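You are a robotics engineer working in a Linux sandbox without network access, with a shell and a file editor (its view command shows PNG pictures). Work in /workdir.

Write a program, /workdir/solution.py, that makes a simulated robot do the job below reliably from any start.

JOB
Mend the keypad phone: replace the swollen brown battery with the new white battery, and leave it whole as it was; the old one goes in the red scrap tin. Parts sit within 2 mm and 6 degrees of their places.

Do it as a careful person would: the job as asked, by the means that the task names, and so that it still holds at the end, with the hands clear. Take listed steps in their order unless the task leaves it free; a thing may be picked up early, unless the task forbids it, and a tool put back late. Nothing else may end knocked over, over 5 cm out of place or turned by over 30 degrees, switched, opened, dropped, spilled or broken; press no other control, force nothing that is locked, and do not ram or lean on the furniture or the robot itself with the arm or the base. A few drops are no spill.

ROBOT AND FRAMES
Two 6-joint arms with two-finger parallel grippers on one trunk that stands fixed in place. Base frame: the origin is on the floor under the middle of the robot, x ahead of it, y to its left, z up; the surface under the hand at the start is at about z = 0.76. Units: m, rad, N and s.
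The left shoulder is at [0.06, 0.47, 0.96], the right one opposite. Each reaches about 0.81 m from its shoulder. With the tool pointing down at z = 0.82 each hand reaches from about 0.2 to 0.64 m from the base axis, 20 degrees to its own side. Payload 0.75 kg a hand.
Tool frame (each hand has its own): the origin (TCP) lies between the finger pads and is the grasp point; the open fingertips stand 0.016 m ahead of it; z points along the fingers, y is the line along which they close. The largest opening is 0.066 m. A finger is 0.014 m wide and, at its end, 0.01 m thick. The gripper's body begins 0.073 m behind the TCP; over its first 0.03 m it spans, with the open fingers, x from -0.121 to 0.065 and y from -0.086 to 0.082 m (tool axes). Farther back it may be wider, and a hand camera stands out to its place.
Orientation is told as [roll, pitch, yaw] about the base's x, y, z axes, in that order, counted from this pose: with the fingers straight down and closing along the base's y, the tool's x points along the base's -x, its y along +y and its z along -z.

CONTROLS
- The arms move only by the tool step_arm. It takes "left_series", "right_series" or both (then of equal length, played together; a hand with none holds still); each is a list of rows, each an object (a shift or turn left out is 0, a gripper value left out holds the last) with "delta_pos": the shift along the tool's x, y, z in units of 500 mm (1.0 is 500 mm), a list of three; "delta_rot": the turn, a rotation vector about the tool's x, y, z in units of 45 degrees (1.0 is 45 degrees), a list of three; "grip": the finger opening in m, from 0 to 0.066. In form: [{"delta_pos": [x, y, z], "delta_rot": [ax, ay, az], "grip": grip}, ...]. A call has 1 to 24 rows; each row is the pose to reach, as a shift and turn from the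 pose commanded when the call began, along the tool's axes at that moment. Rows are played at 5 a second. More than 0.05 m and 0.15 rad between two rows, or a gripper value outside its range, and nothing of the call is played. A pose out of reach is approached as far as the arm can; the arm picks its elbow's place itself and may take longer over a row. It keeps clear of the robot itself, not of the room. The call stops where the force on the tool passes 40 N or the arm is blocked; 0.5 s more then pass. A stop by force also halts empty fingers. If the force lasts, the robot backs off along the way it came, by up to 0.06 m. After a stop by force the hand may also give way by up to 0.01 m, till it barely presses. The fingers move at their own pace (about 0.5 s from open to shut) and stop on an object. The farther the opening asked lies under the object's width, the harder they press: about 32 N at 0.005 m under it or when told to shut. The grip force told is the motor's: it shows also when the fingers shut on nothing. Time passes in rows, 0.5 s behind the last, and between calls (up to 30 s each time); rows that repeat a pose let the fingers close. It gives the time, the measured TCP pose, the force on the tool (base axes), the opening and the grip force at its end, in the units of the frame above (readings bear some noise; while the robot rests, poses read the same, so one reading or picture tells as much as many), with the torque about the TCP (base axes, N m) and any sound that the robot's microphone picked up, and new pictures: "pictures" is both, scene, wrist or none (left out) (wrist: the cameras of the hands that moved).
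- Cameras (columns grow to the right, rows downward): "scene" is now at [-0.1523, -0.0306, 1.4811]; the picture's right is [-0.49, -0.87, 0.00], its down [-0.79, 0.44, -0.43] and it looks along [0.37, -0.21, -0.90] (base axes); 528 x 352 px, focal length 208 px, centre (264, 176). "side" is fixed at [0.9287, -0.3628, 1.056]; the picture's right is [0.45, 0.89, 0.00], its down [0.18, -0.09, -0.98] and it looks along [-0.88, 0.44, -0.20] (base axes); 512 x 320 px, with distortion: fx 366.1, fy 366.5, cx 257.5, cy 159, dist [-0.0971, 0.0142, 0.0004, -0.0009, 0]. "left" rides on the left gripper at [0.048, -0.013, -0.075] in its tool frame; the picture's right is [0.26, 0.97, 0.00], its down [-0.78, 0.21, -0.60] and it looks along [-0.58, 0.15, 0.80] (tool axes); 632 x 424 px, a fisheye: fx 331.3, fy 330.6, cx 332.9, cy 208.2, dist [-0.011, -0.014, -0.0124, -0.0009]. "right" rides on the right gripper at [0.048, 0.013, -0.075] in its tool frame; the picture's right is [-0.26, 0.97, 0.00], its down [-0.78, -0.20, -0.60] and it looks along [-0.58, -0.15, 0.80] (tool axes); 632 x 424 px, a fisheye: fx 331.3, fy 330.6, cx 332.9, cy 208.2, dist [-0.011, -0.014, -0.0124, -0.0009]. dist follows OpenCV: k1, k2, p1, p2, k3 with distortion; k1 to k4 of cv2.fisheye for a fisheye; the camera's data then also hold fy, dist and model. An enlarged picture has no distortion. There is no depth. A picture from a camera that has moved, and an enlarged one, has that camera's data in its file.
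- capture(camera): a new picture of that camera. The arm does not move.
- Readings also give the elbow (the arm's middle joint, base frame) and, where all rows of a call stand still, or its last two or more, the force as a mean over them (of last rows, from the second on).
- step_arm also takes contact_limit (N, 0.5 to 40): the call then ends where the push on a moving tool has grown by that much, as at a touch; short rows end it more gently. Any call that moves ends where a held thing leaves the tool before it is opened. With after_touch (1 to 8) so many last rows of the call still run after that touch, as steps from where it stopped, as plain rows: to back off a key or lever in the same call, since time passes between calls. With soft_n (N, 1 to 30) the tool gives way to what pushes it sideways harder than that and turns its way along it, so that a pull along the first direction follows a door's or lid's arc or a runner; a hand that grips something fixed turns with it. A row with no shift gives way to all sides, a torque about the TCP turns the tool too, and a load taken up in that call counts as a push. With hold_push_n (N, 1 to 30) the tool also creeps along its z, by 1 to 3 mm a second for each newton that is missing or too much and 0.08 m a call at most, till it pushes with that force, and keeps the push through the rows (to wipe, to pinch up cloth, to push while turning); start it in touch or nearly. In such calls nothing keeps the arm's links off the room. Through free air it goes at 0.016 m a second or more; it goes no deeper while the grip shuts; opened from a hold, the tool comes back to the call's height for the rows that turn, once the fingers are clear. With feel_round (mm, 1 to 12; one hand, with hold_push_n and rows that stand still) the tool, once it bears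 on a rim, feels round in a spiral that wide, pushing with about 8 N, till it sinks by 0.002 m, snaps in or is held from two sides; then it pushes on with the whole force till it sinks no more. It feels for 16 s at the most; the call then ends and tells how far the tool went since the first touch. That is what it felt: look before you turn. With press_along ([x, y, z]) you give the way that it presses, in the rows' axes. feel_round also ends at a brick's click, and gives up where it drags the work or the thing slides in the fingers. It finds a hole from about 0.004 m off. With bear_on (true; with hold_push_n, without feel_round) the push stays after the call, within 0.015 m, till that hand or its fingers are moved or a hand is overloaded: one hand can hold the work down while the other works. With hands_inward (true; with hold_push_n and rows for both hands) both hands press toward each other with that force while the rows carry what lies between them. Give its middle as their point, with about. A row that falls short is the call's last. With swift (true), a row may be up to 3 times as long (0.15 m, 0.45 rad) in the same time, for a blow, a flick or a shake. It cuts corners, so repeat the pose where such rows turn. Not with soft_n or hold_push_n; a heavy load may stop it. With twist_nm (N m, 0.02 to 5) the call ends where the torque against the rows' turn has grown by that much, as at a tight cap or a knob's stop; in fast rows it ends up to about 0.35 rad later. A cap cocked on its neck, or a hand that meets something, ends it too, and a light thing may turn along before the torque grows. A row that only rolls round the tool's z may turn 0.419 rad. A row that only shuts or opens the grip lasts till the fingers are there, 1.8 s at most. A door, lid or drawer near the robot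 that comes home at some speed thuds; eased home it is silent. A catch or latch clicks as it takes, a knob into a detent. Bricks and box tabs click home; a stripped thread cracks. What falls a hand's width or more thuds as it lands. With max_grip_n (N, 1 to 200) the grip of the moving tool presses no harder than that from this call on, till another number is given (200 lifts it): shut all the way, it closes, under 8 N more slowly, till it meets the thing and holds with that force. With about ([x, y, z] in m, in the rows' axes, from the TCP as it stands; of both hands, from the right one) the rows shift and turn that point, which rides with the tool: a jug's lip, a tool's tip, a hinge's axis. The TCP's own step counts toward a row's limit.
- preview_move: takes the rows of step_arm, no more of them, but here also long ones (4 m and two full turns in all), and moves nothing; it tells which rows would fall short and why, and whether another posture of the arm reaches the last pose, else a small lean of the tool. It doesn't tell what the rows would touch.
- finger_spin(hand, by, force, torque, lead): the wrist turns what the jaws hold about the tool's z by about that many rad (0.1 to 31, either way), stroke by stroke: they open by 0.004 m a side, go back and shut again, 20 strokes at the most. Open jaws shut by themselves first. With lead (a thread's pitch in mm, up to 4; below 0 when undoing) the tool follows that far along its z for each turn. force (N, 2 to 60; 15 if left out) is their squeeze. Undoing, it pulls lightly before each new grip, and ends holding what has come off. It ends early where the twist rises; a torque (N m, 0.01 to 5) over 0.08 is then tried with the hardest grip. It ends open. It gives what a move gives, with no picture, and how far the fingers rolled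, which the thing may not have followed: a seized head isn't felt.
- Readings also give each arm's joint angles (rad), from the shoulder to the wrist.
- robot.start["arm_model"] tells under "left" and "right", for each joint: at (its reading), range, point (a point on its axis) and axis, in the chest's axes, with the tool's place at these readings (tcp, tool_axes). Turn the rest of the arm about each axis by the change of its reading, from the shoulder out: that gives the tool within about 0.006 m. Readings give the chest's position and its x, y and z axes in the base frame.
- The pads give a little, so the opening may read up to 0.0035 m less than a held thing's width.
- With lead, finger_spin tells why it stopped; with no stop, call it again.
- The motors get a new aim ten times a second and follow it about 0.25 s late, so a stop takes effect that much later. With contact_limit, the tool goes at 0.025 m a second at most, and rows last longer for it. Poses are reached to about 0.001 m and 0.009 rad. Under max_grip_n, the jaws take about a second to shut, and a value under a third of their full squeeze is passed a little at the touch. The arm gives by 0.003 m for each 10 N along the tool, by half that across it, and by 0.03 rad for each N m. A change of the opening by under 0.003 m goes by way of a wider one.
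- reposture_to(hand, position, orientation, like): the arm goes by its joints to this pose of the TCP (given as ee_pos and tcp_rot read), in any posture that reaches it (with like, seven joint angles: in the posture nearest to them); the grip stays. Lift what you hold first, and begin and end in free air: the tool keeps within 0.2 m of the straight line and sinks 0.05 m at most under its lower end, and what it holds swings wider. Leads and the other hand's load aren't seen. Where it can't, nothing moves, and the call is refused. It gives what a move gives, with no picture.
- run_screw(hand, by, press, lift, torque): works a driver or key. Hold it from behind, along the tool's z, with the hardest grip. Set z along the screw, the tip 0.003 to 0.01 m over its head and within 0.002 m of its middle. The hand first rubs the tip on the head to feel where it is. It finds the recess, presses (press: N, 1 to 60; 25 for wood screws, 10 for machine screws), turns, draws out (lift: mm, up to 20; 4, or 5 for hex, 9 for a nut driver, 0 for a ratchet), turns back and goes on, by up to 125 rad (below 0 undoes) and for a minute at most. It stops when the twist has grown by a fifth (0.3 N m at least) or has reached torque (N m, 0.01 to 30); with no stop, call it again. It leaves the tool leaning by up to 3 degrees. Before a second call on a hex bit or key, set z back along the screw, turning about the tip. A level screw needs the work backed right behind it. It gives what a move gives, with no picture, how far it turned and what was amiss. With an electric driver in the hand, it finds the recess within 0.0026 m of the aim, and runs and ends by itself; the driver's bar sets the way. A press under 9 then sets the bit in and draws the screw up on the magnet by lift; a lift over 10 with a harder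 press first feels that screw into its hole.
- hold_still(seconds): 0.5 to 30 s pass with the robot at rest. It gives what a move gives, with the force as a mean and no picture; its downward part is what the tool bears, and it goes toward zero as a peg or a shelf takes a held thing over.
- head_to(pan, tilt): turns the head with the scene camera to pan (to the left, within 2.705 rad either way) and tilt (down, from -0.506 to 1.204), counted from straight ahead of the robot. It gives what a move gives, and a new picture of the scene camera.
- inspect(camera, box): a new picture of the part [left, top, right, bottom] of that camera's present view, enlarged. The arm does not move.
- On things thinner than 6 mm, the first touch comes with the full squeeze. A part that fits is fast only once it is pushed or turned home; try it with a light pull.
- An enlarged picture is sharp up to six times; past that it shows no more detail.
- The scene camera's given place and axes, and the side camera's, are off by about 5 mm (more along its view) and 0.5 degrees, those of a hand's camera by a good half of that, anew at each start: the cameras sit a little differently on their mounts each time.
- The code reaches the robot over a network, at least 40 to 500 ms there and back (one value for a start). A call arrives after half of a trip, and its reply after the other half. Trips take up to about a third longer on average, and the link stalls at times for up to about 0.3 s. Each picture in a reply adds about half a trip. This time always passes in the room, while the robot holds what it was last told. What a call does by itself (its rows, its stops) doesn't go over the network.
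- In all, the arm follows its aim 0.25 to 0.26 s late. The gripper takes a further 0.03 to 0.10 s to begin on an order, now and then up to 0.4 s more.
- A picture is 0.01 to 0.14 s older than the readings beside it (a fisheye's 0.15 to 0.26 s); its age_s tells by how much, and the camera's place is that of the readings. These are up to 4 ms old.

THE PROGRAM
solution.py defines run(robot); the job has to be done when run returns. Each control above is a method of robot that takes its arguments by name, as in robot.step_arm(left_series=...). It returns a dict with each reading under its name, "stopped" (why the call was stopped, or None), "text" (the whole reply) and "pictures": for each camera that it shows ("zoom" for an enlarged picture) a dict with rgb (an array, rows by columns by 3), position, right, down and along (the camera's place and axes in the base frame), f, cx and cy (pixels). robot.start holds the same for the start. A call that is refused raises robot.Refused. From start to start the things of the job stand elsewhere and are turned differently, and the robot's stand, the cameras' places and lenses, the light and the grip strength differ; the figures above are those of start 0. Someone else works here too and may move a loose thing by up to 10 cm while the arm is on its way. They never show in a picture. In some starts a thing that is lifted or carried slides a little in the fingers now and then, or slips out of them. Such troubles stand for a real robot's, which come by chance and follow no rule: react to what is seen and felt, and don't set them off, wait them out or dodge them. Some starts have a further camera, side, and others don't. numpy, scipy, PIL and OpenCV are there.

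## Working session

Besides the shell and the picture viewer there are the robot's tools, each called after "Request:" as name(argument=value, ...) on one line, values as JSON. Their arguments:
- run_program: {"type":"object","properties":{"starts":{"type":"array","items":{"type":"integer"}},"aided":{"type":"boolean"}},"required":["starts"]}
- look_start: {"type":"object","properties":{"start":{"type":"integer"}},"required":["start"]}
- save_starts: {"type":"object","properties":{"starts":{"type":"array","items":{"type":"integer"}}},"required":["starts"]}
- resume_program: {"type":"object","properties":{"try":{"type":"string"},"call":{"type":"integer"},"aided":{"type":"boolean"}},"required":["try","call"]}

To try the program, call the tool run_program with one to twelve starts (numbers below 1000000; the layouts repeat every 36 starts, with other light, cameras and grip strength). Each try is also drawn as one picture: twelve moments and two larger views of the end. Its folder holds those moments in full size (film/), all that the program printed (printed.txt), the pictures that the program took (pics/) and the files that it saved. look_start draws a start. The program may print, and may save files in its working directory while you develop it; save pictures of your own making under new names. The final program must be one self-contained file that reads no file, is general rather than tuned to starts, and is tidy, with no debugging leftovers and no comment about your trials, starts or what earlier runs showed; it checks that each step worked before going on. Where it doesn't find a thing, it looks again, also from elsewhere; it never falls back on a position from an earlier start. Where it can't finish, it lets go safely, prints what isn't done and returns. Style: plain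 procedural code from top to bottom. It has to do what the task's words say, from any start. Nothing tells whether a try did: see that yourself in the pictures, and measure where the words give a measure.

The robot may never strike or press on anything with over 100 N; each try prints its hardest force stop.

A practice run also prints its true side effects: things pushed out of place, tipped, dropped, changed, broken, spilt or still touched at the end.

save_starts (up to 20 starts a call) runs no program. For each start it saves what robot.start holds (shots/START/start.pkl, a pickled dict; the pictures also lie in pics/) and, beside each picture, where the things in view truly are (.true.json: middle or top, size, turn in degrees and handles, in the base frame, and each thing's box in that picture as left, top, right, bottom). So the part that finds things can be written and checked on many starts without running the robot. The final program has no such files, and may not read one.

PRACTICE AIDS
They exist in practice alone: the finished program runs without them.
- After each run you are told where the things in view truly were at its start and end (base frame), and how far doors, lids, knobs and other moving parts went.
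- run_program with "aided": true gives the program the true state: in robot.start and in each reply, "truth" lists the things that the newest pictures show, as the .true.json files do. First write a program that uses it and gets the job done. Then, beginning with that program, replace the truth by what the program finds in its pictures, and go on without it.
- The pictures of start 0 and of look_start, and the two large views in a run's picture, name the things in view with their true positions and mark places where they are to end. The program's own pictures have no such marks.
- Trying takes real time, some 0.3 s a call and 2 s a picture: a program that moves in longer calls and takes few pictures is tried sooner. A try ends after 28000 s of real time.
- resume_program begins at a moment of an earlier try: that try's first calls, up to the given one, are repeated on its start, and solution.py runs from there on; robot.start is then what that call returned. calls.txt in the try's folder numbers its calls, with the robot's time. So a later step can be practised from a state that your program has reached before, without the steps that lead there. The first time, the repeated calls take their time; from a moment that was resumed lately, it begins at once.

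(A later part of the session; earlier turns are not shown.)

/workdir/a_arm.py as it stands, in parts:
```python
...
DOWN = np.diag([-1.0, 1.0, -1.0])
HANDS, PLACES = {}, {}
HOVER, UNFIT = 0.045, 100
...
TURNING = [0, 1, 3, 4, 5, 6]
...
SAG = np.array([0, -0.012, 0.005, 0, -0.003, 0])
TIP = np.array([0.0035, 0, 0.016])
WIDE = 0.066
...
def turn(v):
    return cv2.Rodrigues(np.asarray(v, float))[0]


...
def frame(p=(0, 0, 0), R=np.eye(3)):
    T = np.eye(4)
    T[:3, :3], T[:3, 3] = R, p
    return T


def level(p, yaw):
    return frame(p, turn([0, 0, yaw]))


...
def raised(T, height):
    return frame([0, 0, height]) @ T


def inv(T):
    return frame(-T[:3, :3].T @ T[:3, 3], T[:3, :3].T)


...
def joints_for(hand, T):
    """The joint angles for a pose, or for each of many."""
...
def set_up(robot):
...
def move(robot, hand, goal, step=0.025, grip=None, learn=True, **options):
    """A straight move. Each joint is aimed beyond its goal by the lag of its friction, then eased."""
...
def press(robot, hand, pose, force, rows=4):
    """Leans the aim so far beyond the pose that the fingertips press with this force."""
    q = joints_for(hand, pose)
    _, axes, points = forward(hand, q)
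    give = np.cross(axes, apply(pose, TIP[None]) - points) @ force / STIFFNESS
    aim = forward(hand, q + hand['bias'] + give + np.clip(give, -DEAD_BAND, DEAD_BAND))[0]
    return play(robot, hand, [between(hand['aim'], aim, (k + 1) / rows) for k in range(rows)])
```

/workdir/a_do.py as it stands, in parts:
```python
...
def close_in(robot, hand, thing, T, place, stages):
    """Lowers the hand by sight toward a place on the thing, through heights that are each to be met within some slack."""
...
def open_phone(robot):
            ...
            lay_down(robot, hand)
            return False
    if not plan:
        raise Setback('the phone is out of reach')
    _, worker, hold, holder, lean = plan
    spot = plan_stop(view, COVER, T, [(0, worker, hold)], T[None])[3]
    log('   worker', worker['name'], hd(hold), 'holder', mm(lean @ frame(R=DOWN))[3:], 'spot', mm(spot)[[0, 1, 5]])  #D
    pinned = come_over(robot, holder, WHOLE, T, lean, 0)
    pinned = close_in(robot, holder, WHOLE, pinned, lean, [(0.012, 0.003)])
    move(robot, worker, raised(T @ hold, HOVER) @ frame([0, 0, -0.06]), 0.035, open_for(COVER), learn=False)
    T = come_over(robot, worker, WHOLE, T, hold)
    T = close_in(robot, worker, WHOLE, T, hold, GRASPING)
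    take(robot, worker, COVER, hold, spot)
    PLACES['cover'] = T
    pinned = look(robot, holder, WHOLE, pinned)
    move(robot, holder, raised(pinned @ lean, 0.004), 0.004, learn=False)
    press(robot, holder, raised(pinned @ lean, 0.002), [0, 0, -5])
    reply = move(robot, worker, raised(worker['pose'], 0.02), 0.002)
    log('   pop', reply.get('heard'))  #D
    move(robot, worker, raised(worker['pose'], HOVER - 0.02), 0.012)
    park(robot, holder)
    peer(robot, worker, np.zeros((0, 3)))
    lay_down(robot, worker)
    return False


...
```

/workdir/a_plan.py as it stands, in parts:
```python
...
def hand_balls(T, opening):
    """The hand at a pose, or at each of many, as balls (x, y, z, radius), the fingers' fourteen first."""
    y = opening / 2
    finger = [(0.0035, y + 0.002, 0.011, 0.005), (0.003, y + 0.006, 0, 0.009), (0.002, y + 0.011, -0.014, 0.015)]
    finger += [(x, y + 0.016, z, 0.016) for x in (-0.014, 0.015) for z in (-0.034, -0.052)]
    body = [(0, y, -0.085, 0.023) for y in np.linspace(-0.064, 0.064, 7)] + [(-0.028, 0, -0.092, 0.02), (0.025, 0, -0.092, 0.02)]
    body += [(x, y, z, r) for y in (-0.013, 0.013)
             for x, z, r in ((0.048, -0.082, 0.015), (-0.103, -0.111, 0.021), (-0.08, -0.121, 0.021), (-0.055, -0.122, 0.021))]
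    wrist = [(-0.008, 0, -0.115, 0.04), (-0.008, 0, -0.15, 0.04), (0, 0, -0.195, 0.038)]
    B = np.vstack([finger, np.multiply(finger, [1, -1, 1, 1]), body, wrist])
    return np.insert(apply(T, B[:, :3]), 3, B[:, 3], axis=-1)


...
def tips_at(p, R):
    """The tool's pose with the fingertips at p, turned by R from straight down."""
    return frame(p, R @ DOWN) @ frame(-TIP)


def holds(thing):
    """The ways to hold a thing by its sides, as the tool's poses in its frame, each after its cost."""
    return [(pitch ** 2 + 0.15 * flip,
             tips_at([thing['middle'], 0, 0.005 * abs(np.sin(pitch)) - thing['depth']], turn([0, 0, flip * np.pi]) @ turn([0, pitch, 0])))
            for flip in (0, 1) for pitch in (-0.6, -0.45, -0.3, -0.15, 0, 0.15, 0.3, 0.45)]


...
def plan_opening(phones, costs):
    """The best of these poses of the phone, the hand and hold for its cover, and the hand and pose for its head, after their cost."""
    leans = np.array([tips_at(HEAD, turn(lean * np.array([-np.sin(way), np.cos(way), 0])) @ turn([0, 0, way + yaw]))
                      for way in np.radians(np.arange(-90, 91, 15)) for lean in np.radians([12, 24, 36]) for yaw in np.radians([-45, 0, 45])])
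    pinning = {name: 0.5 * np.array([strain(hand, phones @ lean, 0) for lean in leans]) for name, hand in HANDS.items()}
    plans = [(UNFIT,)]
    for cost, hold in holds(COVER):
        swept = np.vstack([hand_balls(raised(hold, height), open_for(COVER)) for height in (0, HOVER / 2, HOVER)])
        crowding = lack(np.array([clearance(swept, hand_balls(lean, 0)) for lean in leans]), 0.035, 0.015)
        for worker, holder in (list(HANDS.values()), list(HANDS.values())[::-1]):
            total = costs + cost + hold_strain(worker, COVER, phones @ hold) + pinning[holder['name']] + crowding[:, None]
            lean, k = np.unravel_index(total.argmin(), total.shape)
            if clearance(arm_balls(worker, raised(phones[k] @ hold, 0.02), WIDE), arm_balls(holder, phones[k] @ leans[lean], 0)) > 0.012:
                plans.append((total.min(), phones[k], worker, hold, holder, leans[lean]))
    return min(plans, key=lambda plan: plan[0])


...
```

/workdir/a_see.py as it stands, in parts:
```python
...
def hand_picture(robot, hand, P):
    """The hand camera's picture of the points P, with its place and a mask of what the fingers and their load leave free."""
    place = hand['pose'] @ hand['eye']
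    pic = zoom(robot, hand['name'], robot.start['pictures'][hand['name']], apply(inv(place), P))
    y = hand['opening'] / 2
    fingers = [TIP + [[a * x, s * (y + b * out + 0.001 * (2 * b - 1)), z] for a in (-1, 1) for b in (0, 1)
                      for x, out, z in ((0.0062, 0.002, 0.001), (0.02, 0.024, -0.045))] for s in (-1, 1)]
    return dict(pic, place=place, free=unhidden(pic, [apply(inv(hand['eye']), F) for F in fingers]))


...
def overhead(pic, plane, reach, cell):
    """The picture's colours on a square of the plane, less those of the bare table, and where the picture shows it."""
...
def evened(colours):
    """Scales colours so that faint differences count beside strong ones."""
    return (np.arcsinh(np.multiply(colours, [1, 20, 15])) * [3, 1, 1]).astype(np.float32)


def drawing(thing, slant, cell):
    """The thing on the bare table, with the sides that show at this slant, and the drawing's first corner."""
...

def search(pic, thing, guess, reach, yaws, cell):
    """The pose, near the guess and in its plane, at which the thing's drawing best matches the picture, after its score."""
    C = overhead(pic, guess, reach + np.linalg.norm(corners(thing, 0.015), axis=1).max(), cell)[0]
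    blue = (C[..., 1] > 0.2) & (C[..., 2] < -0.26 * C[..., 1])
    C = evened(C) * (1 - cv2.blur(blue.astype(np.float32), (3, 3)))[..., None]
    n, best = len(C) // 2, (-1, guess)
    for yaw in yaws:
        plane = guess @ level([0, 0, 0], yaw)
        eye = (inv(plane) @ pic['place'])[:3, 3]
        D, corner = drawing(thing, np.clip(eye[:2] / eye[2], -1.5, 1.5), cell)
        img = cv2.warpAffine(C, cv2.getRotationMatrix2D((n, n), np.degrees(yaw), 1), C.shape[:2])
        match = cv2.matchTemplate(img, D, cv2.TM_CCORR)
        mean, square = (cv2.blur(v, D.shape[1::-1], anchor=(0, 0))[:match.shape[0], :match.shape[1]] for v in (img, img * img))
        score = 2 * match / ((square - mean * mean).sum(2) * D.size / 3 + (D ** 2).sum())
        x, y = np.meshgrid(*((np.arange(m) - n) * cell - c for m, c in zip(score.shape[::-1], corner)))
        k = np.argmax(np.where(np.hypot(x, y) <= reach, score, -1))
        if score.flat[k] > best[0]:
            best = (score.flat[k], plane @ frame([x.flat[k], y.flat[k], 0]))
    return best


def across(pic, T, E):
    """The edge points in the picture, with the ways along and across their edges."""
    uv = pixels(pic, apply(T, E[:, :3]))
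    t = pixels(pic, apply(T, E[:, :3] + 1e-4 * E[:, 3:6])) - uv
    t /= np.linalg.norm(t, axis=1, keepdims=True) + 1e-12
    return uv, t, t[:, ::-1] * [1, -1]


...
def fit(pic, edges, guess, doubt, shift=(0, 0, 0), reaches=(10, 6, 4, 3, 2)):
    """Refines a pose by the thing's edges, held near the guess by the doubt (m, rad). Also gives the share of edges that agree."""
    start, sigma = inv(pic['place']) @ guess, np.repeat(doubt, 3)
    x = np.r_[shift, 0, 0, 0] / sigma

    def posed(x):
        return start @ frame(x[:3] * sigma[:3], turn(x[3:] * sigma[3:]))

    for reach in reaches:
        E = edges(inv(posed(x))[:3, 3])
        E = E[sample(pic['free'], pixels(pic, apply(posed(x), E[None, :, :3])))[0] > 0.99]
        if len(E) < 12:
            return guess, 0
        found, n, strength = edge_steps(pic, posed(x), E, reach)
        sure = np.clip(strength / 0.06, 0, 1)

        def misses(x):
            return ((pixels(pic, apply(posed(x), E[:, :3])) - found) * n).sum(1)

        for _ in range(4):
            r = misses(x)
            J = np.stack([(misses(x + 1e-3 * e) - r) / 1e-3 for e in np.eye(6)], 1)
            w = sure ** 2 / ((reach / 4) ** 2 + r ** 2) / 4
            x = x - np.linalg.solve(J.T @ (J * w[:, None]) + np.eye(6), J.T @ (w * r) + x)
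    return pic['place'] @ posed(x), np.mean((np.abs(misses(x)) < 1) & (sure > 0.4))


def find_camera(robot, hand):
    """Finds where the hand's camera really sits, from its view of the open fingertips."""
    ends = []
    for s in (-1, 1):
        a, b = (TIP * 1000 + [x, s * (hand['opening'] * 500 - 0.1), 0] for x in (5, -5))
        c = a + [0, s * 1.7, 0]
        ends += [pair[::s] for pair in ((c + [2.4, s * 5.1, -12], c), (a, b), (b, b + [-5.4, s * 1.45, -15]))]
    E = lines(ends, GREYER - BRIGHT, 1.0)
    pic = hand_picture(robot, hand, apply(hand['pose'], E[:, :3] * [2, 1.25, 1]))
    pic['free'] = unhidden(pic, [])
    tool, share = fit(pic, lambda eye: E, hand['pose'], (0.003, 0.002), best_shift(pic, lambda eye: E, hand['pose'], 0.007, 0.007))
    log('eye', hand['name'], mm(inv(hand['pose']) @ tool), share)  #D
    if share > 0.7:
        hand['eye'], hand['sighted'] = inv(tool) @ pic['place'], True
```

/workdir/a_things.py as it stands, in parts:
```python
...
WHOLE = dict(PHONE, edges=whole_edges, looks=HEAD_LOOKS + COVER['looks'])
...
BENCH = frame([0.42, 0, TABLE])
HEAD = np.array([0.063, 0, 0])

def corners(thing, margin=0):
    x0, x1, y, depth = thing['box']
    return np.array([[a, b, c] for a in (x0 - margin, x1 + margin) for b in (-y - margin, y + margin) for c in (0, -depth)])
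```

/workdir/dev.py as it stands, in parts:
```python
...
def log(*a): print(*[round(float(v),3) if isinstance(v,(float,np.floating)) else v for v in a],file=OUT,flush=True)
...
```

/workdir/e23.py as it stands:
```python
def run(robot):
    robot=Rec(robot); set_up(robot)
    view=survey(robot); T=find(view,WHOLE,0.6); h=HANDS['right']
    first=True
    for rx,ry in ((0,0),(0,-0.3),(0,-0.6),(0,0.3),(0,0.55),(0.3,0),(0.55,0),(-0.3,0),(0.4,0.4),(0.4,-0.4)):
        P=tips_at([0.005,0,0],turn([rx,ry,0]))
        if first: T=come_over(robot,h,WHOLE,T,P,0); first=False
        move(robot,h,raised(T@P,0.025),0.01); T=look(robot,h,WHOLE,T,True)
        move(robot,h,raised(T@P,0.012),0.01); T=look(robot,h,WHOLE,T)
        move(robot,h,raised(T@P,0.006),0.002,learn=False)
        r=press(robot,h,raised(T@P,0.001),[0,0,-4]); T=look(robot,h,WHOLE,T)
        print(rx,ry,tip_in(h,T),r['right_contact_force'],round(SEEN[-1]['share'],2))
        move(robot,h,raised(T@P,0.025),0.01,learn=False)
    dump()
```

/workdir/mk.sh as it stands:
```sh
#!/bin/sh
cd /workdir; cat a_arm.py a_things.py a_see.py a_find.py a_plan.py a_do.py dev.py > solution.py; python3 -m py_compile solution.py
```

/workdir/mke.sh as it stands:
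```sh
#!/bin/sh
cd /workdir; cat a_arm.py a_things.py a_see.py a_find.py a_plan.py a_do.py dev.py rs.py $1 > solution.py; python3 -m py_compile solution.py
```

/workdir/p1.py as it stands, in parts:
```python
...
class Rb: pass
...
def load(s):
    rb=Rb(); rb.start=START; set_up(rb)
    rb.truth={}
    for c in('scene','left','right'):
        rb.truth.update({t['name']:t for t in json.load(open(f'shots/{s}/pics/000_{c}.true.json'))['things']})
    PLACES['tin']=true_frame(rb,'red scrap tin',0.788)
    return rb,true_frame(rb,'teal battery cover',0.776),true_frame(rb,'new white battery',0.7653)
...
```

View /workdir/pics/m.png

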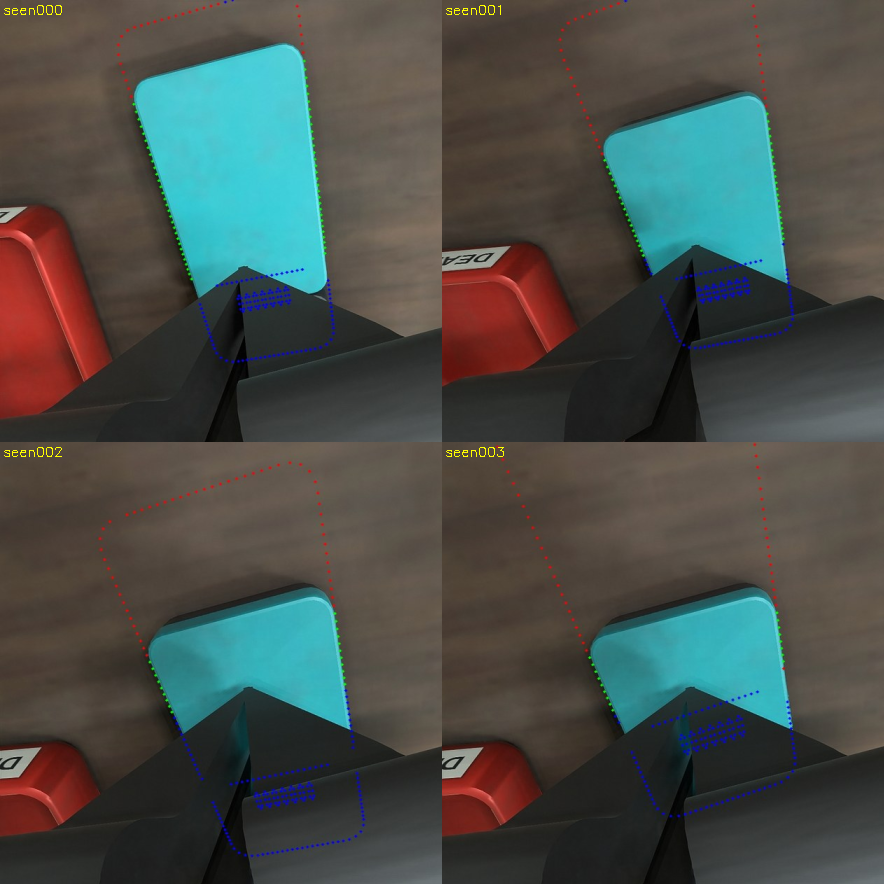

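```bash
cd /workdir; python3 - <<'E'
s=open('a_see.py').read()
a=s.index('def search'); b=s.index('def across')
s=s[:a]+'''def search(pic, thing, guess, reach, yaws, cell):
    """The pose, near the guess and in its plane, at which the thing's drawing best matches what the picture shows, after its score."""
    C, shown = overhead(pic, guess, reach + np.linalg.norm(corners(thing, 0.015), axis=1).max(), cell)
    blue = (C[..., 1] > 0.2) & (C[..., 2] < -0.26 * C[..., 1])
    C = evened(C) * (1 - cv2.blur(blue.astype(np.float32), (3, 3)))[..., None]
    C = np.dstack([C, shown.astype(np.float32)])
    n, best = len(C) // 2, (-1, guess)
    for yaw in yaws:
        plane = guess @ level([0, 0, 0], yaw)
        eye = (inv(plane) @ pic['place'])[:3, 3]
        D, corner = drawing(thing, np.clip(eye[:2] / eye[2], -1.5, 1.5), cell)
        turned = cv2.warpAffine(C, cv2.getRotationMatrix2D((n, n), np.degrees(yaw), 1), C.shape[:2])
        img, shown = turned[..., :3].copy(), turned[..., 3].copy()
        match = cv2.matchTemplate(img, D, cv2.TM_CCORR)
        sums, squares, area = (cv2.boxFilter(v, -1, D.shape[1::-1], anchor=(0, 0), normalize=False)[:match.shape[0], :match.shape[1]]
                               for v in (img, (img * img).sum(2), shown + 1e-3))
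        drawn = np.dstack([cv2.matchTemplate(shown, v, cv2.TM_CCORR) for v in (*cv2.split(D), (D * D).sum(2))])
        spread = squares + drawn[..., 3] - ((sums ** 2).sum(2) + (drawn[..., :3] ** 2).sum(2)) / area
        score = 2.1 * (match - (sums * drawn[..., :3]).sum(2) / area) / (spread + 0.1 * (D * D).sum())
        x, y = np.meshgrid(*((np.arange(m) - n) * cell - c for m, c in zip(score.shape[::-1], corner)))
        k = np.argmax(np.where(np.hypot(x, y) <= reach, score, -1))
        if score.flat[k] > best[0]:
            best = (score.flat[k], plane @ frame([x.flat[k], y.flat[k], 0]))
    return best


'''+s[b:]
s=s.replace("""    return pic['place'] @ posed(x), np.mean((np.abs(misses(x)) < 1) & (sure > 0.4))
""","""    agrees, lengthwise = (np.abs(misses(x)) < 1) & (sure > 0.4), np.abs(E[:, 3]) > 0.7
    return pic['place'] @ posed(x), min([agrees.mean()] + [agrees[k].mean() + 0.2 for k in (lengthwise, ~lengthwise) if k.sum() > 7])
""")
open('a_see.py','w').write(s)
E
./mke.sh e23.py
```

```text
(no output)
```

Request:
run_program(starts=[18], aided=true)

```text
start 18: the program ran to its end; ended at 171 s after 88 calls; force stops 0; side effects: none; picture: runs/028_start18/film.png
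truly, at the start (base frame, m): black keypad phone middle [0.339, -0.015, 0.768], turned -86.0 degrees; new white battery middle [0.425, 0.17, 0.765], turned -162.0 degrees; teal battery cover middle [0.32, -0.016, 0.772], turned -86.0 degrees; tin top [0.372, -0.133, 0.764], turned -94.0 degrees; red scrap tin middle [0.372, -0.133, 0.774], turned -94.0 degrees; battery rest middle [0.429, 0.103, 0.766], turned -113.0 degrees; power bank button middle [0.614, -0.095, 0.779], slid to -0.0 (shut 0.0, open 0.002); charging board middle [0.55, 0.04, 0.763], turned -86.0 degrees; cordless soldering iron middle [0.693, -0.165, 0.786], turned 0.0 degrees; soldering iron rest middle [0.674, -0.165, 0.774], turned 0.0 degrees; red opened phone middle [0.535, 0.37, 0.764], turned -90.0 degrees; wireless power bank middle [0.695, -0.07, 0.769], turned -90.0 degrees; hot plate dial middle [0.685, 0.222, 0.788], turned to -50.0 degrees (shut -50.0, open 50.0)
truly, at the end (base frame, m): black keypad phone middle [0.335, -0.021, 0.768], turned -86.0 degrees; new white battery middle [0.425, 0.17, 0.765], turned -162.0 degrees; teal battery cover middle [0.317, -0.022, 0.772], turned -86.0 degrees; tin top [0.372, -0.133, 0.764], turned -94.0 degrees; red scrap tin middle [0.372, -0.133, 0.774], turned -94.0 degrees; battery rest middle [0.429, 0.103, 0.766], turned -113.0 degrees; charging board middle [0.55, 0.04, 0.763], turned -86.0 degrees; red opened phone middle [0.535, 0.37, 0.764], turned -90.0 degrees; cordless soldering iron middle [0.693, -0.165, 0.786], turned 0.0 degrees; wireless power bank middle [0.695, -0.07, 0.769], turned -90.0 degrees; soldering iron rest middle [0.674, -0.165, 0.774], turned 0.0 degrees; battery charger middle [0.725, 0.05, 0.774], turned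 -90.0 degrees; charger lid middle [0.737, 0.051, 0.793], turned to -0.0 degrees (shut 0.0, open 105.0); hot plate power button middle [0.693, 0.348, 0.791], slid to -0.0 (shut 0.0, open 0.002); hot plate dial middle [0.685, 0.222, 0.788], turned to -50.0 degrees (shut -50.0, open 50.0); gold back cover middle [0.68, 0.455, 0.763], turned -4.0 degrees
truly, parts that move: power bank button slides from 0 (shut) to 2 (open) mm: -0 at the start, -0 to -0 on the way, -0 at the end; hot plate dial turns from -50 (shut) to 50 (open) degrees: -50 at the start, -50 to -50 on the way, -50 at the end; hot plate power button slides from 0 (shut) to 2 (open) mm: -0 at the start, -0 to -0 on the way, -0 at the end; charger power button slides from 0 (shut) to 2 (open) mm: -0 at the start, -0 to -0 on the way, -0 at the end; charger lid turns from 0 (shut) to 105 (open) degrees: -0 at the start, -0 to -0 on the way, -0 at the end
0 0 [ 5.12 -1.88  0.31 -0.39  0.07  0.02] [-2.5, -1.7, 1.7] 0.97
0 -0.3 [  4.41  -1.12   0.87  -0.05 -16.99  -0.04] [-0.6, 0.9, 2.8] 0.99
0 -0.6 [  3.84  -0.21   2.3    0.19 -34.7   -0.02] [1.2, 2.5, 4.2] 0.87
0 0.3 [ 5.08  0.32  2.85  0.1  16.83 -0.26] [-0.6, -1.1, 8.3] 0.72
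0 0.55 [ 5.8   1.1   5.29  0.13 30.49  0.08] [-0.3, -0.8, 6.2] 0.69
0.3 0 [ 4.01 -3.72  0.98 17.02  0.03 -0.02] [1.1, 2.5, 3.1] 0.96
0.55 0 [ 3.9  -1.55  1.66 31.61 -0.03  0.32] [1.4, 1.3, 5.9] 1.0
-0.3 0 [  4.95   2.88   5.48 -16.72  -0.27   0.44] [0.4, 3.8, 8.3] 0.96
0.4 0.4 [ 6.56 -0.57  6.04 23.42 21.81 -0.3 ] [2.1, 0.9, 7.4] 0.78
0.4 -0.4 [  4.21  -1.69   3.07  22.8  -22.75   0.04] [-0.3, 1.1, 5.0] 0.99
```

```bash
cd /workdir; python3 - <<'E'
s=open('a_arm.py').read()
s=s.replace("TIP = np.array([0.0035, 0, 0.016])","TIP, TIP_IN_VIEW = np.array([0, 0, 0.016]), np.array([0.0035, 0, 0.016])")
open('a_arm.py','w').write(s)
s=open('a_see.py').read()
s=s.replace("fingers = [TIP + ","fingers = [TIP_IN_VIEW + ").replace("a, b = (TIP * 1000","a, b = (TIP_IN_VIEW * 1000")
open('a_see.py','w').write(s)
s=open('a_things.py').read()
s=s.replace("HEAD = np.array([0.063, 0, 0])","HEAD = np.array([0.055, 0, 0])")
open('a_things.py','w').write(s)
s=open('a_plan.py').read()
s=s.replace("(0.0035, y + 0.002, 0.011, 0.005)","(0, y + 0.003, 0.009, 0.007)")
s=s.replace("0.005 * abs(np.sin(pitch))","0.007 * abs(np.sin(pitch))")
s=s.replace("def holds(thing):",'''def touching(p, R):
    """Likewise, with the lowest corner of the shut fingertips at p."""
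    return tips_at(p, R) @ frame(np.tanh(10 * (R @ DOWN)[2]) * [0.007, 0.005, 0])


def holds(thing):''')
s=s.replace("leans = np.array([tips_at(HEAD,","leans = np.array([touching(HEAD,")
open('a_plan.py','w').write(s)
s=open('a_do.py').read()
s=s.replace("""    move(robot, holder, raised(pinned @ lean, 0.004), 0.004, learn=False)
    press(robot, holder, raised(pinned @ lean, 0.002), [0, 0, -5])
    reply = move(robot, worker, raised(worker['pose'], 0.02), 0.002)
    log('   pop', reply.get('heard'))  #D
    move(robot, worker, raised(worker['pose'], HOVER - 0.02), 0.012)
""","""    move(robot, holder, pinned @ lean, 0.003, learn=False)
    press(robot, holder, pinned @ lean, [0, 0, -20], 6)
    move(robot, worker, T @ frame([0, 0, 0.012]) @ hold, 0.0015, learn=False)
    move(robot, worker, T @ frame([-0.012, 0, HOVER]) @ hold, 0.006, learn=False)
    press(robot, holder, pinned @ lean, [0, 0, 0])
""")
s=s.replace("    pinned = close_in(robot, holder, WHOLE, pinned, lean, [(0.012, 0.003)])","    pinned = close_in(robot, holder, WHOLE, pinned, lean, [(0.01, 0.003)])")
open('a_do.py','w').write(s)
E
./mk.sh
```

```text
(no output)
```

Request:
run_program(starts=[18], aided=true)

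```text
start 18: the program ran to its end; ended at 647 s after 339 calls; force stops 0; side effects: none; picture: runs/029_start18/film.png
truly, at the start (base frame, m): black keypad phone middle [0.339, -0.015, 0.768], turned -86.0 degrees; new white battery middle [0.425, 0.17, 0.765], turned -162.0 degrees; teal battery cover middle [0.32, -0.016, 0.772], turned -86.0 degrees; tin top [0.372, -0.133, 0.764], turned -94.0 degrees; red scrap tin middle [0.372, -0.133, 0.774], turned -94.0 degrees; battery rest middle [0.429, 0.103, 0.766], turned -113.0 degrees; power bank button middle [0.614, -0.095, 0.779], slid to -0.0 (shut 0.0, open 0.002); charging board middle [0.55, 0.04, 0.763], turned -86.0 degrees; cordless soldering iron middle [0.693, -0.165, 0.786], turned 0.0 degrees; soldering iron rest middle [0.674, -0.165, 0.774], turned 0.0 degrees; red opened phone middle [0.535, 0.37, 0.764], turned -90.0 degrees; wireless power bank middle [0.695, -0.07, 0.769], turned -90.0 degrees; hot plate dial middle [0.685, 0.222, 0.788], turned to -50.0 degrees (shut -50.0, open 50.0)
truly, at the end (base frame, m): black keypad phone middle [0.338, -0.012, 0.768], turned -85.0 degrees; new white battery middle [0.319, -0.015, 0.77], turned -85.0 degrees; teal battery cover middle [0.32, -0.014, 0.772], turned -85.0 degrees; swollen brown battery middle [0.373, -0.132, 0.767], turned -27.0 degrees; tin top [0.372, -0.133, 0.764], turned -94.0 degrees; red scrap tin middle [0.372, -0.133, 0.774], turned -94.0 degrees; red opened phone middle [0.535, 0.37, 0.764], turned -90.0 degrees; battery rest middle [0.429, 0.103, 0.766], turned -113.0 degrees; hot plate power button middle [0.693, 0.348, 0.791], slid to -0.0 (shut 0.0, open 0.002)
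truly, parts that move: power bank button slides from 0 (shut) to 2 (open) mm: -0 at the start, -0 to -0 on the way, -0 at the end; hot plate dial turns from -50 (shut) to 50 (open) degrees: -50 at the start, -50 to -50 on the way, -50 at the end; hot plate power button slides from 0 (shut) to 2 (open) mm: -0 at the start, -0 to -0 on the way, -0 at the end; charger power button slides from 0 (shut) to 2 (open) mm: -0 at the start, -0 to -0 on the way, -0 at the end; charger lid turns from 0 (shut) to 105 (open) degrees: -0 at the start, -0 to -0 on the way, -0 at the end; soldering iron power button slides from 0 (shut) to 2 (open) mm: -0 at the start, -0 to -0 on the way, -0 at the end
the left hand does not get to its place at the phone
the left hand does not get to its place at the phone
the new battery is not where it was
the phone is not where it was
```

```bash
cd /workdir; grep -v "seen\|truth" runs/029_start18/out.txt | cut -c1-150
```

```text
open_phone call 0
eye left [ 0.58 -1.83 -5.13  0.12 -0.02 -0.19] 1.0
eye right [ 0.2  -0.76 -2.07  0.   -0.02 -0.02] 0.976
   spy tin (0.07, -0.42, 0) 0.28 0.693 [ 377.82 -126.95   -3.  ]
   spy phone (0.25, 0.1, -0.07) 0.28 0.907 [317.92  -9.09   3.  ]
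   plan opening 0.56
   worker right n-0.60 holder [-25.46  25.46   0.  ] spot [305. 135.  48.]
   close left 0.01 [-1.66  0.4   0.27  0.03 -0.27 -0.14]
   close right 0.02 [ 1.99  0.38  4.23 -0.44 -0.25  0.18]
   close right 0.02 [ 1.17 -0.19  1.46 -0.05 -0.4  -0.08]
   close right 0.009 [ 1.03  0.81  1.74 -0.19 -0.24  0.13]
   close right 0.009 [ 0.03 -1.66 -0.89 -0.22 -0.16  0.14]
   close right 0 [ 0.61  0.08  1.46 -0.1  -0.16  0.16]
   close right 0 [ 0.51  0.04  0.8  -0.06  0.23  0.26]
   call 29 step_arm heard: pop
   lags [-1.65  0.63 -1.89 -0.78  2.29]
open_phone call 42
   spy tin (0.07, -0.42, 0) 0.02 0.691 [ 378.83 -126.92   -3.  ]
   spy phone (0.6, 0, 0.12) 0.02 0.84 [317.8   -8.76   4.05]
scrap_old_battery call 46
   spy tin (0.07, -0.42, 0) 0.02 0.691 [ 378.83 -126.82   -3.  ]
   spy phone (0.6, 0, 0.12) 0.02 0.841 [317.8   -8.76   4.05]
   spy phone (0.9, 0.11, -0.07) 0.02 0.658 [315.91  -9.05   4.05]
   plan old battery direct 0.0 right n-0.00 stop 0.306 right n-0.15
   close right 0.02 [ 1.59  0.67  0.71 -0.24 -0.2  -0.32]
   close right 0.009 [ 0.53  0.07  0.85 -0.04 -0.22  0.23]
   close right 0 [ 0.07  0.59  0.16  0.06 -0.07 -0.01]
   close right 0.032 [-0.53  2.87  1.33  0.86  0.11 -0.2 ]
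   lags [2.13 3.75 4.43 3.68 1.99 3.57 2.84 4.85]
scrap_old_battery call 73
   spy tin (0.07, -0.42, 0) 0.02 0.459 [ 377.88 -126.57   -2.45]
   spy phone (0.6, 0, 0.12) 0.02 0.728 [317.68  -8.74   4.01]
   spy phone (0.9, 0.11, -0.07) 0.02 0.821 [315.45  -8.73   4.01]
   spy old battery (0.6, 0, 0.12) 0.02 0.706 [ 373.99 -125.36   64.84]
fit_new_battery call 77
   spy tin (0.07, -0.42, 0) 0.02 0.458 [ 377.87 -126.85   -2.45]
   spy phone (0.9, 0.11, -0.07) 0.02 0.822 [315.45  -8.73   4.01]
   spy phone (0.6, 0, 0.12) 0.02 0.767 [317.52  -8.74   4.01]
   spy new battery (0.6, 0, 0.12) 0.28 0.902 [423.55 175.6  -69.  ]
   plan new battery direct 0.024 left n-0.15 stop 0.107 left n-0.00
   close left 0.02 [ 0.71 -2.7   2.49  0.06 -0.62  0.04]
   close left 0.009 [ 1.25 -0.34  2.27 -0.12 -0.2  -0.04]
   close left 0.009 [-0.94 -1.37  0.88 -0.23  0.14 -0.08]
   close left 0 [ 1.7  -0.05  0.76  0.02 -0.17 -0.07]
   close left 0 [ 0.55 -0.1   0.48 -0.05  0.01  0.21]
   close left 0.019 [ 1.01  1.06 -0.9  -0.3  -0.91 -0.02]
   close left 0.01 [ 1.58 -0.49 -0.02 -0.03 -0.17 -0.02]
   close left 0.01 [ 0.06 -0.07 -1.66 -0.05 -0.13 -0.11]
   close left 0.01 [ 1.64 -1.39  1.97 -0.18 -0.06  0.18]
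   close left 0.01 [-1.39  1.53 -2.05  0.14 -0.21 -0.21]
   close left 0.01 [ 1.53  0.18 -0.36  0.1   0.27  0.17]
   close left 0.007 [-0.18  0.57 -0.29 -0.02 -0.47 -0.25]
   close left 0.007 [ 0.25 -0.9   1.89 -0.08  0.23  0.26]
   close left 0.007 [-0.42  0.21 -0.42 -0.16 -0.04 -0.02]
   close left 0.007 [1.14 0.03 1.32 0.38 0.   0.07]
   close left 0.007 [-2.3  -0.28 -1.68 -0.35 -0.41 -0.5 ]
   lags [1.6  2.66 2.21 3.38 2.38 4.16]
fit_new_battery call 130
   spy tin (0.07, -0.42, 0) 0.02 0.457 [ 377.9  -126.15   -2.45]
   spy phone (0.9, 0.11, -0.07) 0.02 0.818 [315.47  -9.45   5.61]
   spy phone (0.6, 0, 0.12) 0.02 0.77 [317.61 -10.08   5.61]
   spy new battery (0.6, 0, 0.12) 0.02 0.917 [496.67 210.38 -71.45]
   plan new battery direct 0.025 left n-0.15 stop 0.195 left n-0.00
   close left 0.02 [-0.28 -2.04  2.07 -0.13 -0.24  0.38]
   close left 0.009 [-0.18 -1.11  1.47 -0.02 -0.13 -0.04]
   close left 0 [ 0.43 -0.27  0.07 -0.   -0.09  0.06]
   close left 0.019 [ 0.76  1.39  1.17 -0.32 -1.14 -0.37]
   close left 0.01 [ 0.7  -0.06  1.54 -0.08 -0.22 -0.37]
   close left 0.01 [-0.22 -0.48  1.47 -0.2  -0.05 -0.07]
   close left 0.01 [ 0.42 -0.73  0.5  -0.08 -0.17 -0.08]
   close left 0.007 [-0.78  0.29 -0.09 -0.06 -0.13 -0.15]
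   close left 0.007 [ 0.45 -0.34  1.17  0.08  0.1   0.02]
   close left 0.007 [-0.37 -0.53  0.16 -0.2  -0.34 -0.04]
   close left 0.007 [ 1.72 -0.2  -0.61  0.24  0.07 -0.04]
   close left 0.007 [-1.38  0.78 -4.37  0.06  0.49 -0.08]
   lags [3.36 3.97 3.72 4.49 5.07 4.73 4.51 6.61]
fit_new_battery call 177
   spy tin (0.07, -0.42, 0) 0.02 0.456 [ 378.34 -126.39   -2.45]
   spy phone (0.9, 0.11, -0.07) 0.02 0.82 [314.89  -7.77   5.7 ]
   spy phone (0.6, 0, 0.12) 0.02 0.766 [317.03  -8.4    5.7 ]
   spy new battery (0.6, 0, 0.12) 0.02 0.92 [378.67 210.1  -74.32]
   plan new battery direct 0.023 left n-0.15 stop 0.115 left n-0.00
fit_new_battery call 183
   spy tin (0.07, -0.42, 0) 0.02 0.457 [ 378.33 -126.66   -2.45]
   spy phone (0.9, 0.11, -0.07) 0.02 0.819 [314.89  -7.77   5.7 ]
   spy phone (0.6, 0, 0.12) 0.02 0.765 [317.03  -8.4    5.7 ]
   spy new battery (0.6, 0, 0.12) 0.02 0.058 [393.78 200.68 105.68]
   spy new battery (0.6, 0, 0.12) 0.13 0.917 [435.33 228.08 -74.32]
   plan new battery direct 0.023 left n-0.15 stop 0.126 left n-0.00
   close left 0.02 [ 2.5  -1.89  3.91  0.15 -0.52 -0.17]
   close left 0.02 [ 1.31 -0.07  2.33 -0.   -0.46 -0.01]
   close left 0.009 [-0.21 -2.29  0.55 -0.13 -0.19  0.15]
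   close left 0.009 [ 0.64 -0.56  0.44 -0.04 -0.08 -0.18]
   close left 0 [-0.18 -1.63  0.76 -0.19 -0.09  0.14]
   close left 0 [ 0.52  0.65  1.07 -0.02 -0.22  0.1 ]
   close left 0 [-0.58 -0.02  0.53 -0.08  0.05  0.04]
   close left 0.019 [ 0.77  2.8  -0.46  0.19 -3.13 -0.29]
   close left 0.019 [ 3.38  0.8  -0.53  0.03 -0.42 -0.28]
   close left 0.019 [ 2.11 -2.33  3.91 -0.07 -0.41  0.11]
   close left 0.019 [ 1.84 -0.5  -0.83 -0.01 -0.01  0.07]
   close left 0.019 [-0.06 -0.86 -1.12  0.01 -0.01 -0.06]
   close left 0.01 [-0.55  0.98  0.41 -0.08 -0.02 -0.23]
   close left 0.01 [ 0.04 -1.85  1.98 -0.28  0.03  0.17]
   close left 0.01 [ 0.63 -1.49  1.78 -0.18 -0.07  0.19]
   close left 0.01 [-0.05  1.09 -1.37  0.19 -0.08  0.11]
   close left 0.01 [-0.07  0.5  -0.46  0.11 -0.03  0.16]
   close left 0.007 [-0.91 -0.36 -0.6  -0.36 -0.1   0.04]
   close left 0.007 [ 1.49 -0.09  0.52  0.23  0.    0.25]
   close left 0.007 [-0.84  0.56 -2.98  0.24 -0.   -0.15]
   close left 0.007 [-1.4   1.31 -2.78 -0.06 -0.28  0.01]
   close left 0.007 [1.68 0.54 0.31 0.25 0.25 0.07]
   seated [ 0.86 -0.39  0.2  -0.03 -0.07 -0.13]
   battery [ 1.26 -0.33 -3.98 -0.02  2.97 -0.06]
fit_new_battery call 242
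   spy tin (0.07, -0.42, 0) 0.02 0.458 [ 378.31 -126.94   -2.45]
   spy phone (0.9, 0.11, -0.07) 0.02 0.698 [315.79  -9.47   5.84]
   spy phone (0.6, 0, 0.12) 0.02 0.883 [317.68  -8.27   5.84]
close_phone call 246
   spy tin (0.07, -0.42, 0) 0.02 0.457 [ 378.34 -126.26   -2.45]
   spy phone (0.6, 0, 0.12) 0.02 0.883 [317.68  -8.27   5.84]
   spy cover (0.45, 0.57, -0.08) 0.02 0.933 [308.18 134.84  50.83]
   plan cover direct 0.026 left n-0.15 stop 0.218 left n-0.00
   close left 0.02 [-0.28  0.14  3.67 -0.53  0.73  0.14]
   close left 0.009 [-0.35  0.47  1.76 -0.23  0.2  -0.02]
   close left 0 [ 0.35  0.64  0.83  0.01 -0.02  0.12]
   close left 0 [ 0.34  0.07  1.02 -0.19 -0.03  0.1 ]
   close left 0 [-0.19 -0.66  0.5  -0.22  0.    0.09]
   lags [-2.46 -0.17 -1.69  0.29]
close_phone call 275
   spy tin (0.07, -0.42, 0) 0.02 0.457 [ 378.33 -126.51   -2.45]
   spy phone (0.6, 0, 0.12) 0.02 0.883 [317.68  -8.27   5.84]
   spy cover (0.45, 0.57, -0.08) 0.02 0.923 [482.03 208.66  48.  ]
   plan cover direct 0.026 left n-0.15 stop 0.152 left n-0.00
   close left 0.02 [-3.54  0.1  -1.6   0.08  1.04  0.02]
   close left 0.009 [-2.54 -0.1  -1.39  0.09  0.48  0.07]
   close left 0.009 [-0.55  0.38 -1.18  0.22 -0.01 -0.08]
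   close left 0 [-0.9  -0.47  0.45 -0.14 -0.02 -0.08]
   close left 0 [-1.85  0.43 -0.29 -0.    0.33 -0.03]
   close left 0 [-0.52 -1.09  1.12 -0.1   0.17 -0.17]
   close left 0 [ 0.46  0.08 -0.13 -0.01 -0.13 -0.2 ]
   close left 0.021 [-0.43  0.04  0.68 -0.46 -3.18 -0.36]
   close left 0.021 [ 1.14  1.38  0.74 -0.87 -2.68  0.08]
   close left 0.012 [ 0.74  0.14  2.47  2.61 -2.51  0.53]
   close left 0.012 [-0.38  2.04 -2.54  0.52  0.43  0.43]
   close left 0.012 [ 0.47  0.28 -2.94  0.3  -0.22  0.2 ]
   close left 0.012 [ 1.48  1.66 -2.78 -0.01 -1.14  0.03]
   close left 0.012 [ 0.03 -1.61  2.11 -0.13 -0.49  0.19]
   close left 0.009 [-1.19  0.17  1.46 -0.16  0.63 -0.09]
   close left 0.009 [ 1.13 -1.23  1.62 -0.11 -0.44  0.02]
   close left 0.009 [-0.95  0.19  1.6   0.05  1.23  0.17]
   close left 0.009 [ 0.4  -0.01 -0.75 -0.16 -0.31  0.16]
   close left 0.009 [ 0.42 -0.39  0.84 -0.13 -0.59  0.14]
   seated [-0.21 -0.07  1.64 -0.31  1.26 -0.13]
   close left 0.005 [ 0.13 -0.11  0.15  0.52  1.06  0.07]
   call 332 step_arm heard: snap
   press 5 snap [ 1.15  1.8  -0.58  0.29 -8.28 -0.01] [1.7, -3.8, 8.7]
   press 10 None [ 1.56  1.88 -0.4   0.32 -8.69  0.07] [0.4, -0.1, 15.4]
   press 15 None [ 1.36  1.85 -0.97  0.25 -8.65 -0.03] [0.0, 1.4, 19.3]
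   press 20 None [ 1.54  1.9  -0.94  0.27 -8.7  -0.06] [1.6, -1.9, 26.4]
   cover [-0.83  0.03 -0.33  0.05 -0.23 -0.08]
```

```bash
cd /workdir; export OMP_NUM_THREADS=1; cat > j1.py <<'E'
from p1 import *
def moves(run):
    L=pickle.load(open(f'runs/{run}/log.pkl','rb')); rb=Rb(); rb.start=L[0][2]; set_up(rb); out=[]
    for i,(n,k,o,c) in enumerate(L):
        if n!='step_arm': continue
        h='left' if 'left_series' in k else 'right'; H=c[h]; rows=k[h+'_series']
        A=[H['aim']@frame(np.array(r['delta_pos'])*0.5,turn(np.array(r['delta_rot'])*np.pi/4)) for r in rows]
        Q=joints_for(HANDS[h],np.array(A))
        out.append(dict(i=i,h=h,q0=H['q'],aim0=joints_for(HANDS[h],H['aim']),Q=Q,bias=H['bias'],q1=np.array(o[h+'_joint angles'])[TURNING],load=H['load'],F=o[h+'_contact_force'],ee=o[h+'_ee_pos']))
    return out
if __name__=='__main__':
    np.set_printoptions(precision=1,formatter={'float':lambda v:'%5.1f'%v})
    a,b=int(sys.argv[2]),int(sys.argv[3])
    for m in moves(sys.argv[1]):
        if a<=m['i']<=b and len(m['Q'])>3:
            goal=m['Q'][-1]-m['bias']
            print(m['i'],m['h'][0],len(m['Q']),'want',(goal-m['q0'])*1000,'miss',(m['q1']-goal)*1000,'lag',(m['Q'][-2]-m['q1'])*1000)
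E
python3 j1.py 029_start18 84 122;python3 j1.py 029_start18 205 240
```

```text
84 l 5 want [  0.4  35.3 -10.2  -2.2 -15.7  -3.9] miss [ -0.4  -4.3  -3.8   1.2   4.7   1.9] lag [  0.5  13.8   2.5  -6.3 -15.1  -2.4]
86 l 4 want [  0.2   3.4   3.0  -3.9  -5.3   1.9] miss [ -0.2  -3.4   2.0   1.9   5.3  -1.9] lag [  0.3  14.6  12.2  -6.9 -17.5   1.4]
88 l 5 want [  2.5  22.9  -0.9   5.4 -26.2  -5.4] miss [  1.5   1.1  -4.1   1.6   2.2   0.4] lag [  1.4  11.4   3.5   1.4 -16.5  -5.1]
90 l 4 want [ -1.3  -0.4   4.1  -1.7  -1.1   0.5] miss [ -0.7  -0.6  -2.1  -2.3   4.1   4.5] lag [ -2.6  -6.8  15.5   0.6 -15.3  -5.0]
93 l 8 want [ -0.0 -25.6  -2.8  -9.1  27.1  12.5] miss [  0.0   2.6  -1.2   2.1  -1.1  -5.5] lag [ -0.2 -29.5   1.4  -7.8  -6.1   9.2]
94 l 6 want [ -0.0 -68.5 -14.8 -24.5  79.5  38.0] miss [ -2.0  -1.5  -0.2  -1.5   2.5   2.0] lag [  4.6 -26.4   1.0  -5.0  -9.3   3.9]
96 l 20 want [550.6 256.9 -502.4 -436.8 306.0 2039.4] miss [ -2.6   5.1  -7.6  -6.2   6.0  -0.4] lag [  5.1   6.6   8.4   0.3 -13.8   5.6]
98 l 7 want [-15.0  44.3   2.1  37.3 -48.6  53.2] miss [ -2.0   2.7  -2.1  -4.3  -0.4   0.8] lag [ -1.0   9.0   9.9   6.3 -15.4   4.3]
100 l 5 want [ -2.4  22.4 -15.9  15.4   2.4  -8.9] miss [ -2.6   3.6  -9.1  -1.4   3.6  -2.1] lag [  0.4   6.9   9.9   5.1 -11.2  -1.5]
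102 l 4 want [  1.5  -2.5   4.4   2.9  -0.4   0.6] miss [ -0.5   2.5   2.6  -2.9  -5.6   1.4] lag [  4.9 -32.4  15.9   7.2  -6.0   0.0]
104 l 4 want [ -0.8  -1.7  -2.9   2.5   6.1  -0.7] miss [ -0.2   0.7  -9.1  -0.5   4.9   0.7] lag [ -0.8 -31.6  12.5   4.8 -12.5   0.8]
106 l 4 want [  2.2  -1.6   9.9  -0.1  -5.3  -0.5] miss [  0.8   1.6   8.1  -1.9  -1.7  -1.5] lag [  3.8 -32.5  12.9   2.2 -15.9   3.0]
108 l 4 want [ -3.4   3.1 -13.6   5.1   9.2  -2.7] miss [ -1.6   1.9  -4.4   1.9   0.8  -0.3] lag [  0.3   6.2   8.2   2.5  -9.7   1.7]
110 l 4 want [  4.5   0.4   8.9  -5.1 -12.2   5.1] miss [  0.5  -2.4   5.1  -4.9  -2.8  -0.1] lag [  4.5  -9.7  14.5   0.5 -14.4   5.7]
112 l 4 want [ -3.0   4.2  -9.9   9.0   8.6  -3.3] miss [  0.0  -2.2  -4.1   1.0   3.4   3.3] lag [ -0.9   9.5   7.6   4.6 -11.5  -1.9]
114 l 4 want [  1.7  -0.7   8.6  -5.1  -8.0   0.1] miss [ -1.7   0.7   2.4   3.1  -1.0  -2.1] lag [  6.5 -12.0  16.8  -5.9 -16.5   3.5]
116 l 4 want [ -0.6   2.9  -7.2   0.1   7.2  -1.1] miss [  0.6   0.1  -5.8  -3.1   6.8   1.1] lag [  2.1   8.1  10.0   3.0 -15.8   0.4]
118 l 4 want [  1.4  -4.2  12.9   1.3 -15.0   1.5] miss [  3.6   4.2  -1.9  -3.3  -1.0  -1.5] lag [  1.8 -35.1  22.4   3.2 -18.8   3.0]
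120 l 8 want [  0.0 -50.1 -20.9   3.6  70.5  -8.9] miss [ -2.0   5.1  -0.1   0.4  -3.5  -3.1] lag [  3.2 -37.6   7.4   3.6  -7.9   0.3]
121 l 21 want [-624.1 -176.0 333.3 234.1 -241.8 -2076.0] miss [  3.1  -4.0   3.7   7.9  -3.2   5.0] lag [ -4.7   8.4   3.6  -4.0 -14.7  -6.5]
122 l 8 want [ -3.1  62.2  12.7  -0.6 -70.9 -16.8] miss [  1.1  -8.2  10.3   7.6  -4.1   2.8] lag [ -2.7  12.6  11.1  -7.7 -13.9  -4.3]
206 l 22 want [638.4 286.4 -558.9 -359.7 307.8 2166.8] miss [ -3.4   5.6  -5.1  -5.3   3.2  -4.8] lag [  5.9   6.0  10.7  -3.5 -14.3  10.0]
208 l 6 want [ -1.3  35.2  15.3  -1.0 -58.0  59.5] miss [ -3.7   2.8   2.7  -9.0  -3.0  -3.5] lag [  0.5   8.8  16.8   4.2 -16.1   8.7]
210 l 4 want [-18.3  16.1 -38.9  62.2  31.0 -43.0] miss [ -4.7   2.9  -5.1  -3.2   2.0  -9.0] lag [  3.0   7.6   9.5   2.4 -12.0   7.2]
212 l 4 want [  3.6  -0.4  -2.4   7.7   5.3   5.0] miss [  0.4   0.4 -13.6  -5.7   8.7   3.0] lag [  5.4 -10.5  20.1   6.2 -19.4   7.2]
214 l 4 want [  0.2  -2.7  18.4   6.5 -12.8  -3.2] miss [ -0.2   1.7  -0.4  -4.5  -4.2   3.2] lag [  3.0 -31.4  20.9   7.3 -18.1   2.8]
216 l 4 want [  2.8  -5.2   6.8   0.1  -1.3   1.7] miss [  0.2   5.2  -5.8  -0.1   1.3  -1.7] lag [  5.4 -35.6  26.5   0.6 -17.9   7.8]
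218 l 4 want [  0.1   9.6  10.1  -0.9 -19.4   3.4] miss [ -0.1  -2.6   5.9   0.9  -1.6  -1.4] lag [  2.8   9.1  17.1  -0.4 -19.0   7.5]
220 l 4 want [ -0.3   6.2 -10.6   0.1   6.3   2.9] miss [  0.3  -1.2  -5.4  -0.1   0.7   2.1] lag [  2.4   8.8  12.0   0.7 -12.6   4.0]
222 l 4 want [ -0.1  -0.1   7.5  -2.2  -3.2  -2.0] miss [  0.1   0.1  -7.5  -1.8   3.2   4.0] lag [  2.7 -11.5  30.3  -1.6 -23.4   2.0]
224 l 4 want [  0.3  -0.8   7.9   0.2  -4.1  -2.9] miss [ -0.3   0.8   5.1  -1.2  -0.9   2.9] lag [  3.0 -12.3  20.7   1.8 -19.3   3.1]
226 l 4 want [ -0.6  -0.8  -3.6   2.8   1.2  -3.7] miss [  0.6   0.8  -0.4   0.2  -0.2   1.7] lag [  2.2 -12.2  10.2   4.4 -15.7   4.3]
228 l 4 want [ -0.1   4.2   0.9   1.0  -7.3  -2.4] miss [  0.1   0.8  -0.9  -1.0  -0.7   2.4] lag [  2.7   7.3  17.9   1.5 -19.2   3.6]
230 l 4 want [ -1.8   3.8  -9.7   0.5  12.1  -4.2] miss [  0.8   0.2  -2.3  -2.5   1.9   4.2] lag [ -0.8   7.6  12.2   3.1 -13.5  -2.4]
232 l 4 want [  2.1  -4.7  10.9   0.8 -10.4  -1.3] miss [  0.9   4.7   3.1  -1.8  -2.6   1.3] lag [  4.3 -36.0  21.7   2.4 -17.7   4.7]
234 l 4 want [ -1.9  -4.7  -1.6   1.5   2.5   0.0] miss [ -0.1   4.7   3.6  -0.5  -3.5   2.0] lag [ -0.6 -37.9   6.0   1.0  -7.8   4.0]
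236 l 4 want [ -3.8   3.4 -17.0   5.9  15.4  -8.0] miss [ -1.2  -3.4   3.0   1.1  -1.4  -2.0] lag [  0.6   7.3   6.5   3.5  -9.9   3.8]
238 l 8 want [  5.1  10.3  12.2  -4.9 -27.3   8.9] miss [ -1.1  -0.3  -5.2  -3.1   6.3   3.1] lag [  6.6   5.6  27.6  -0.7 -25.0   7.1]
```

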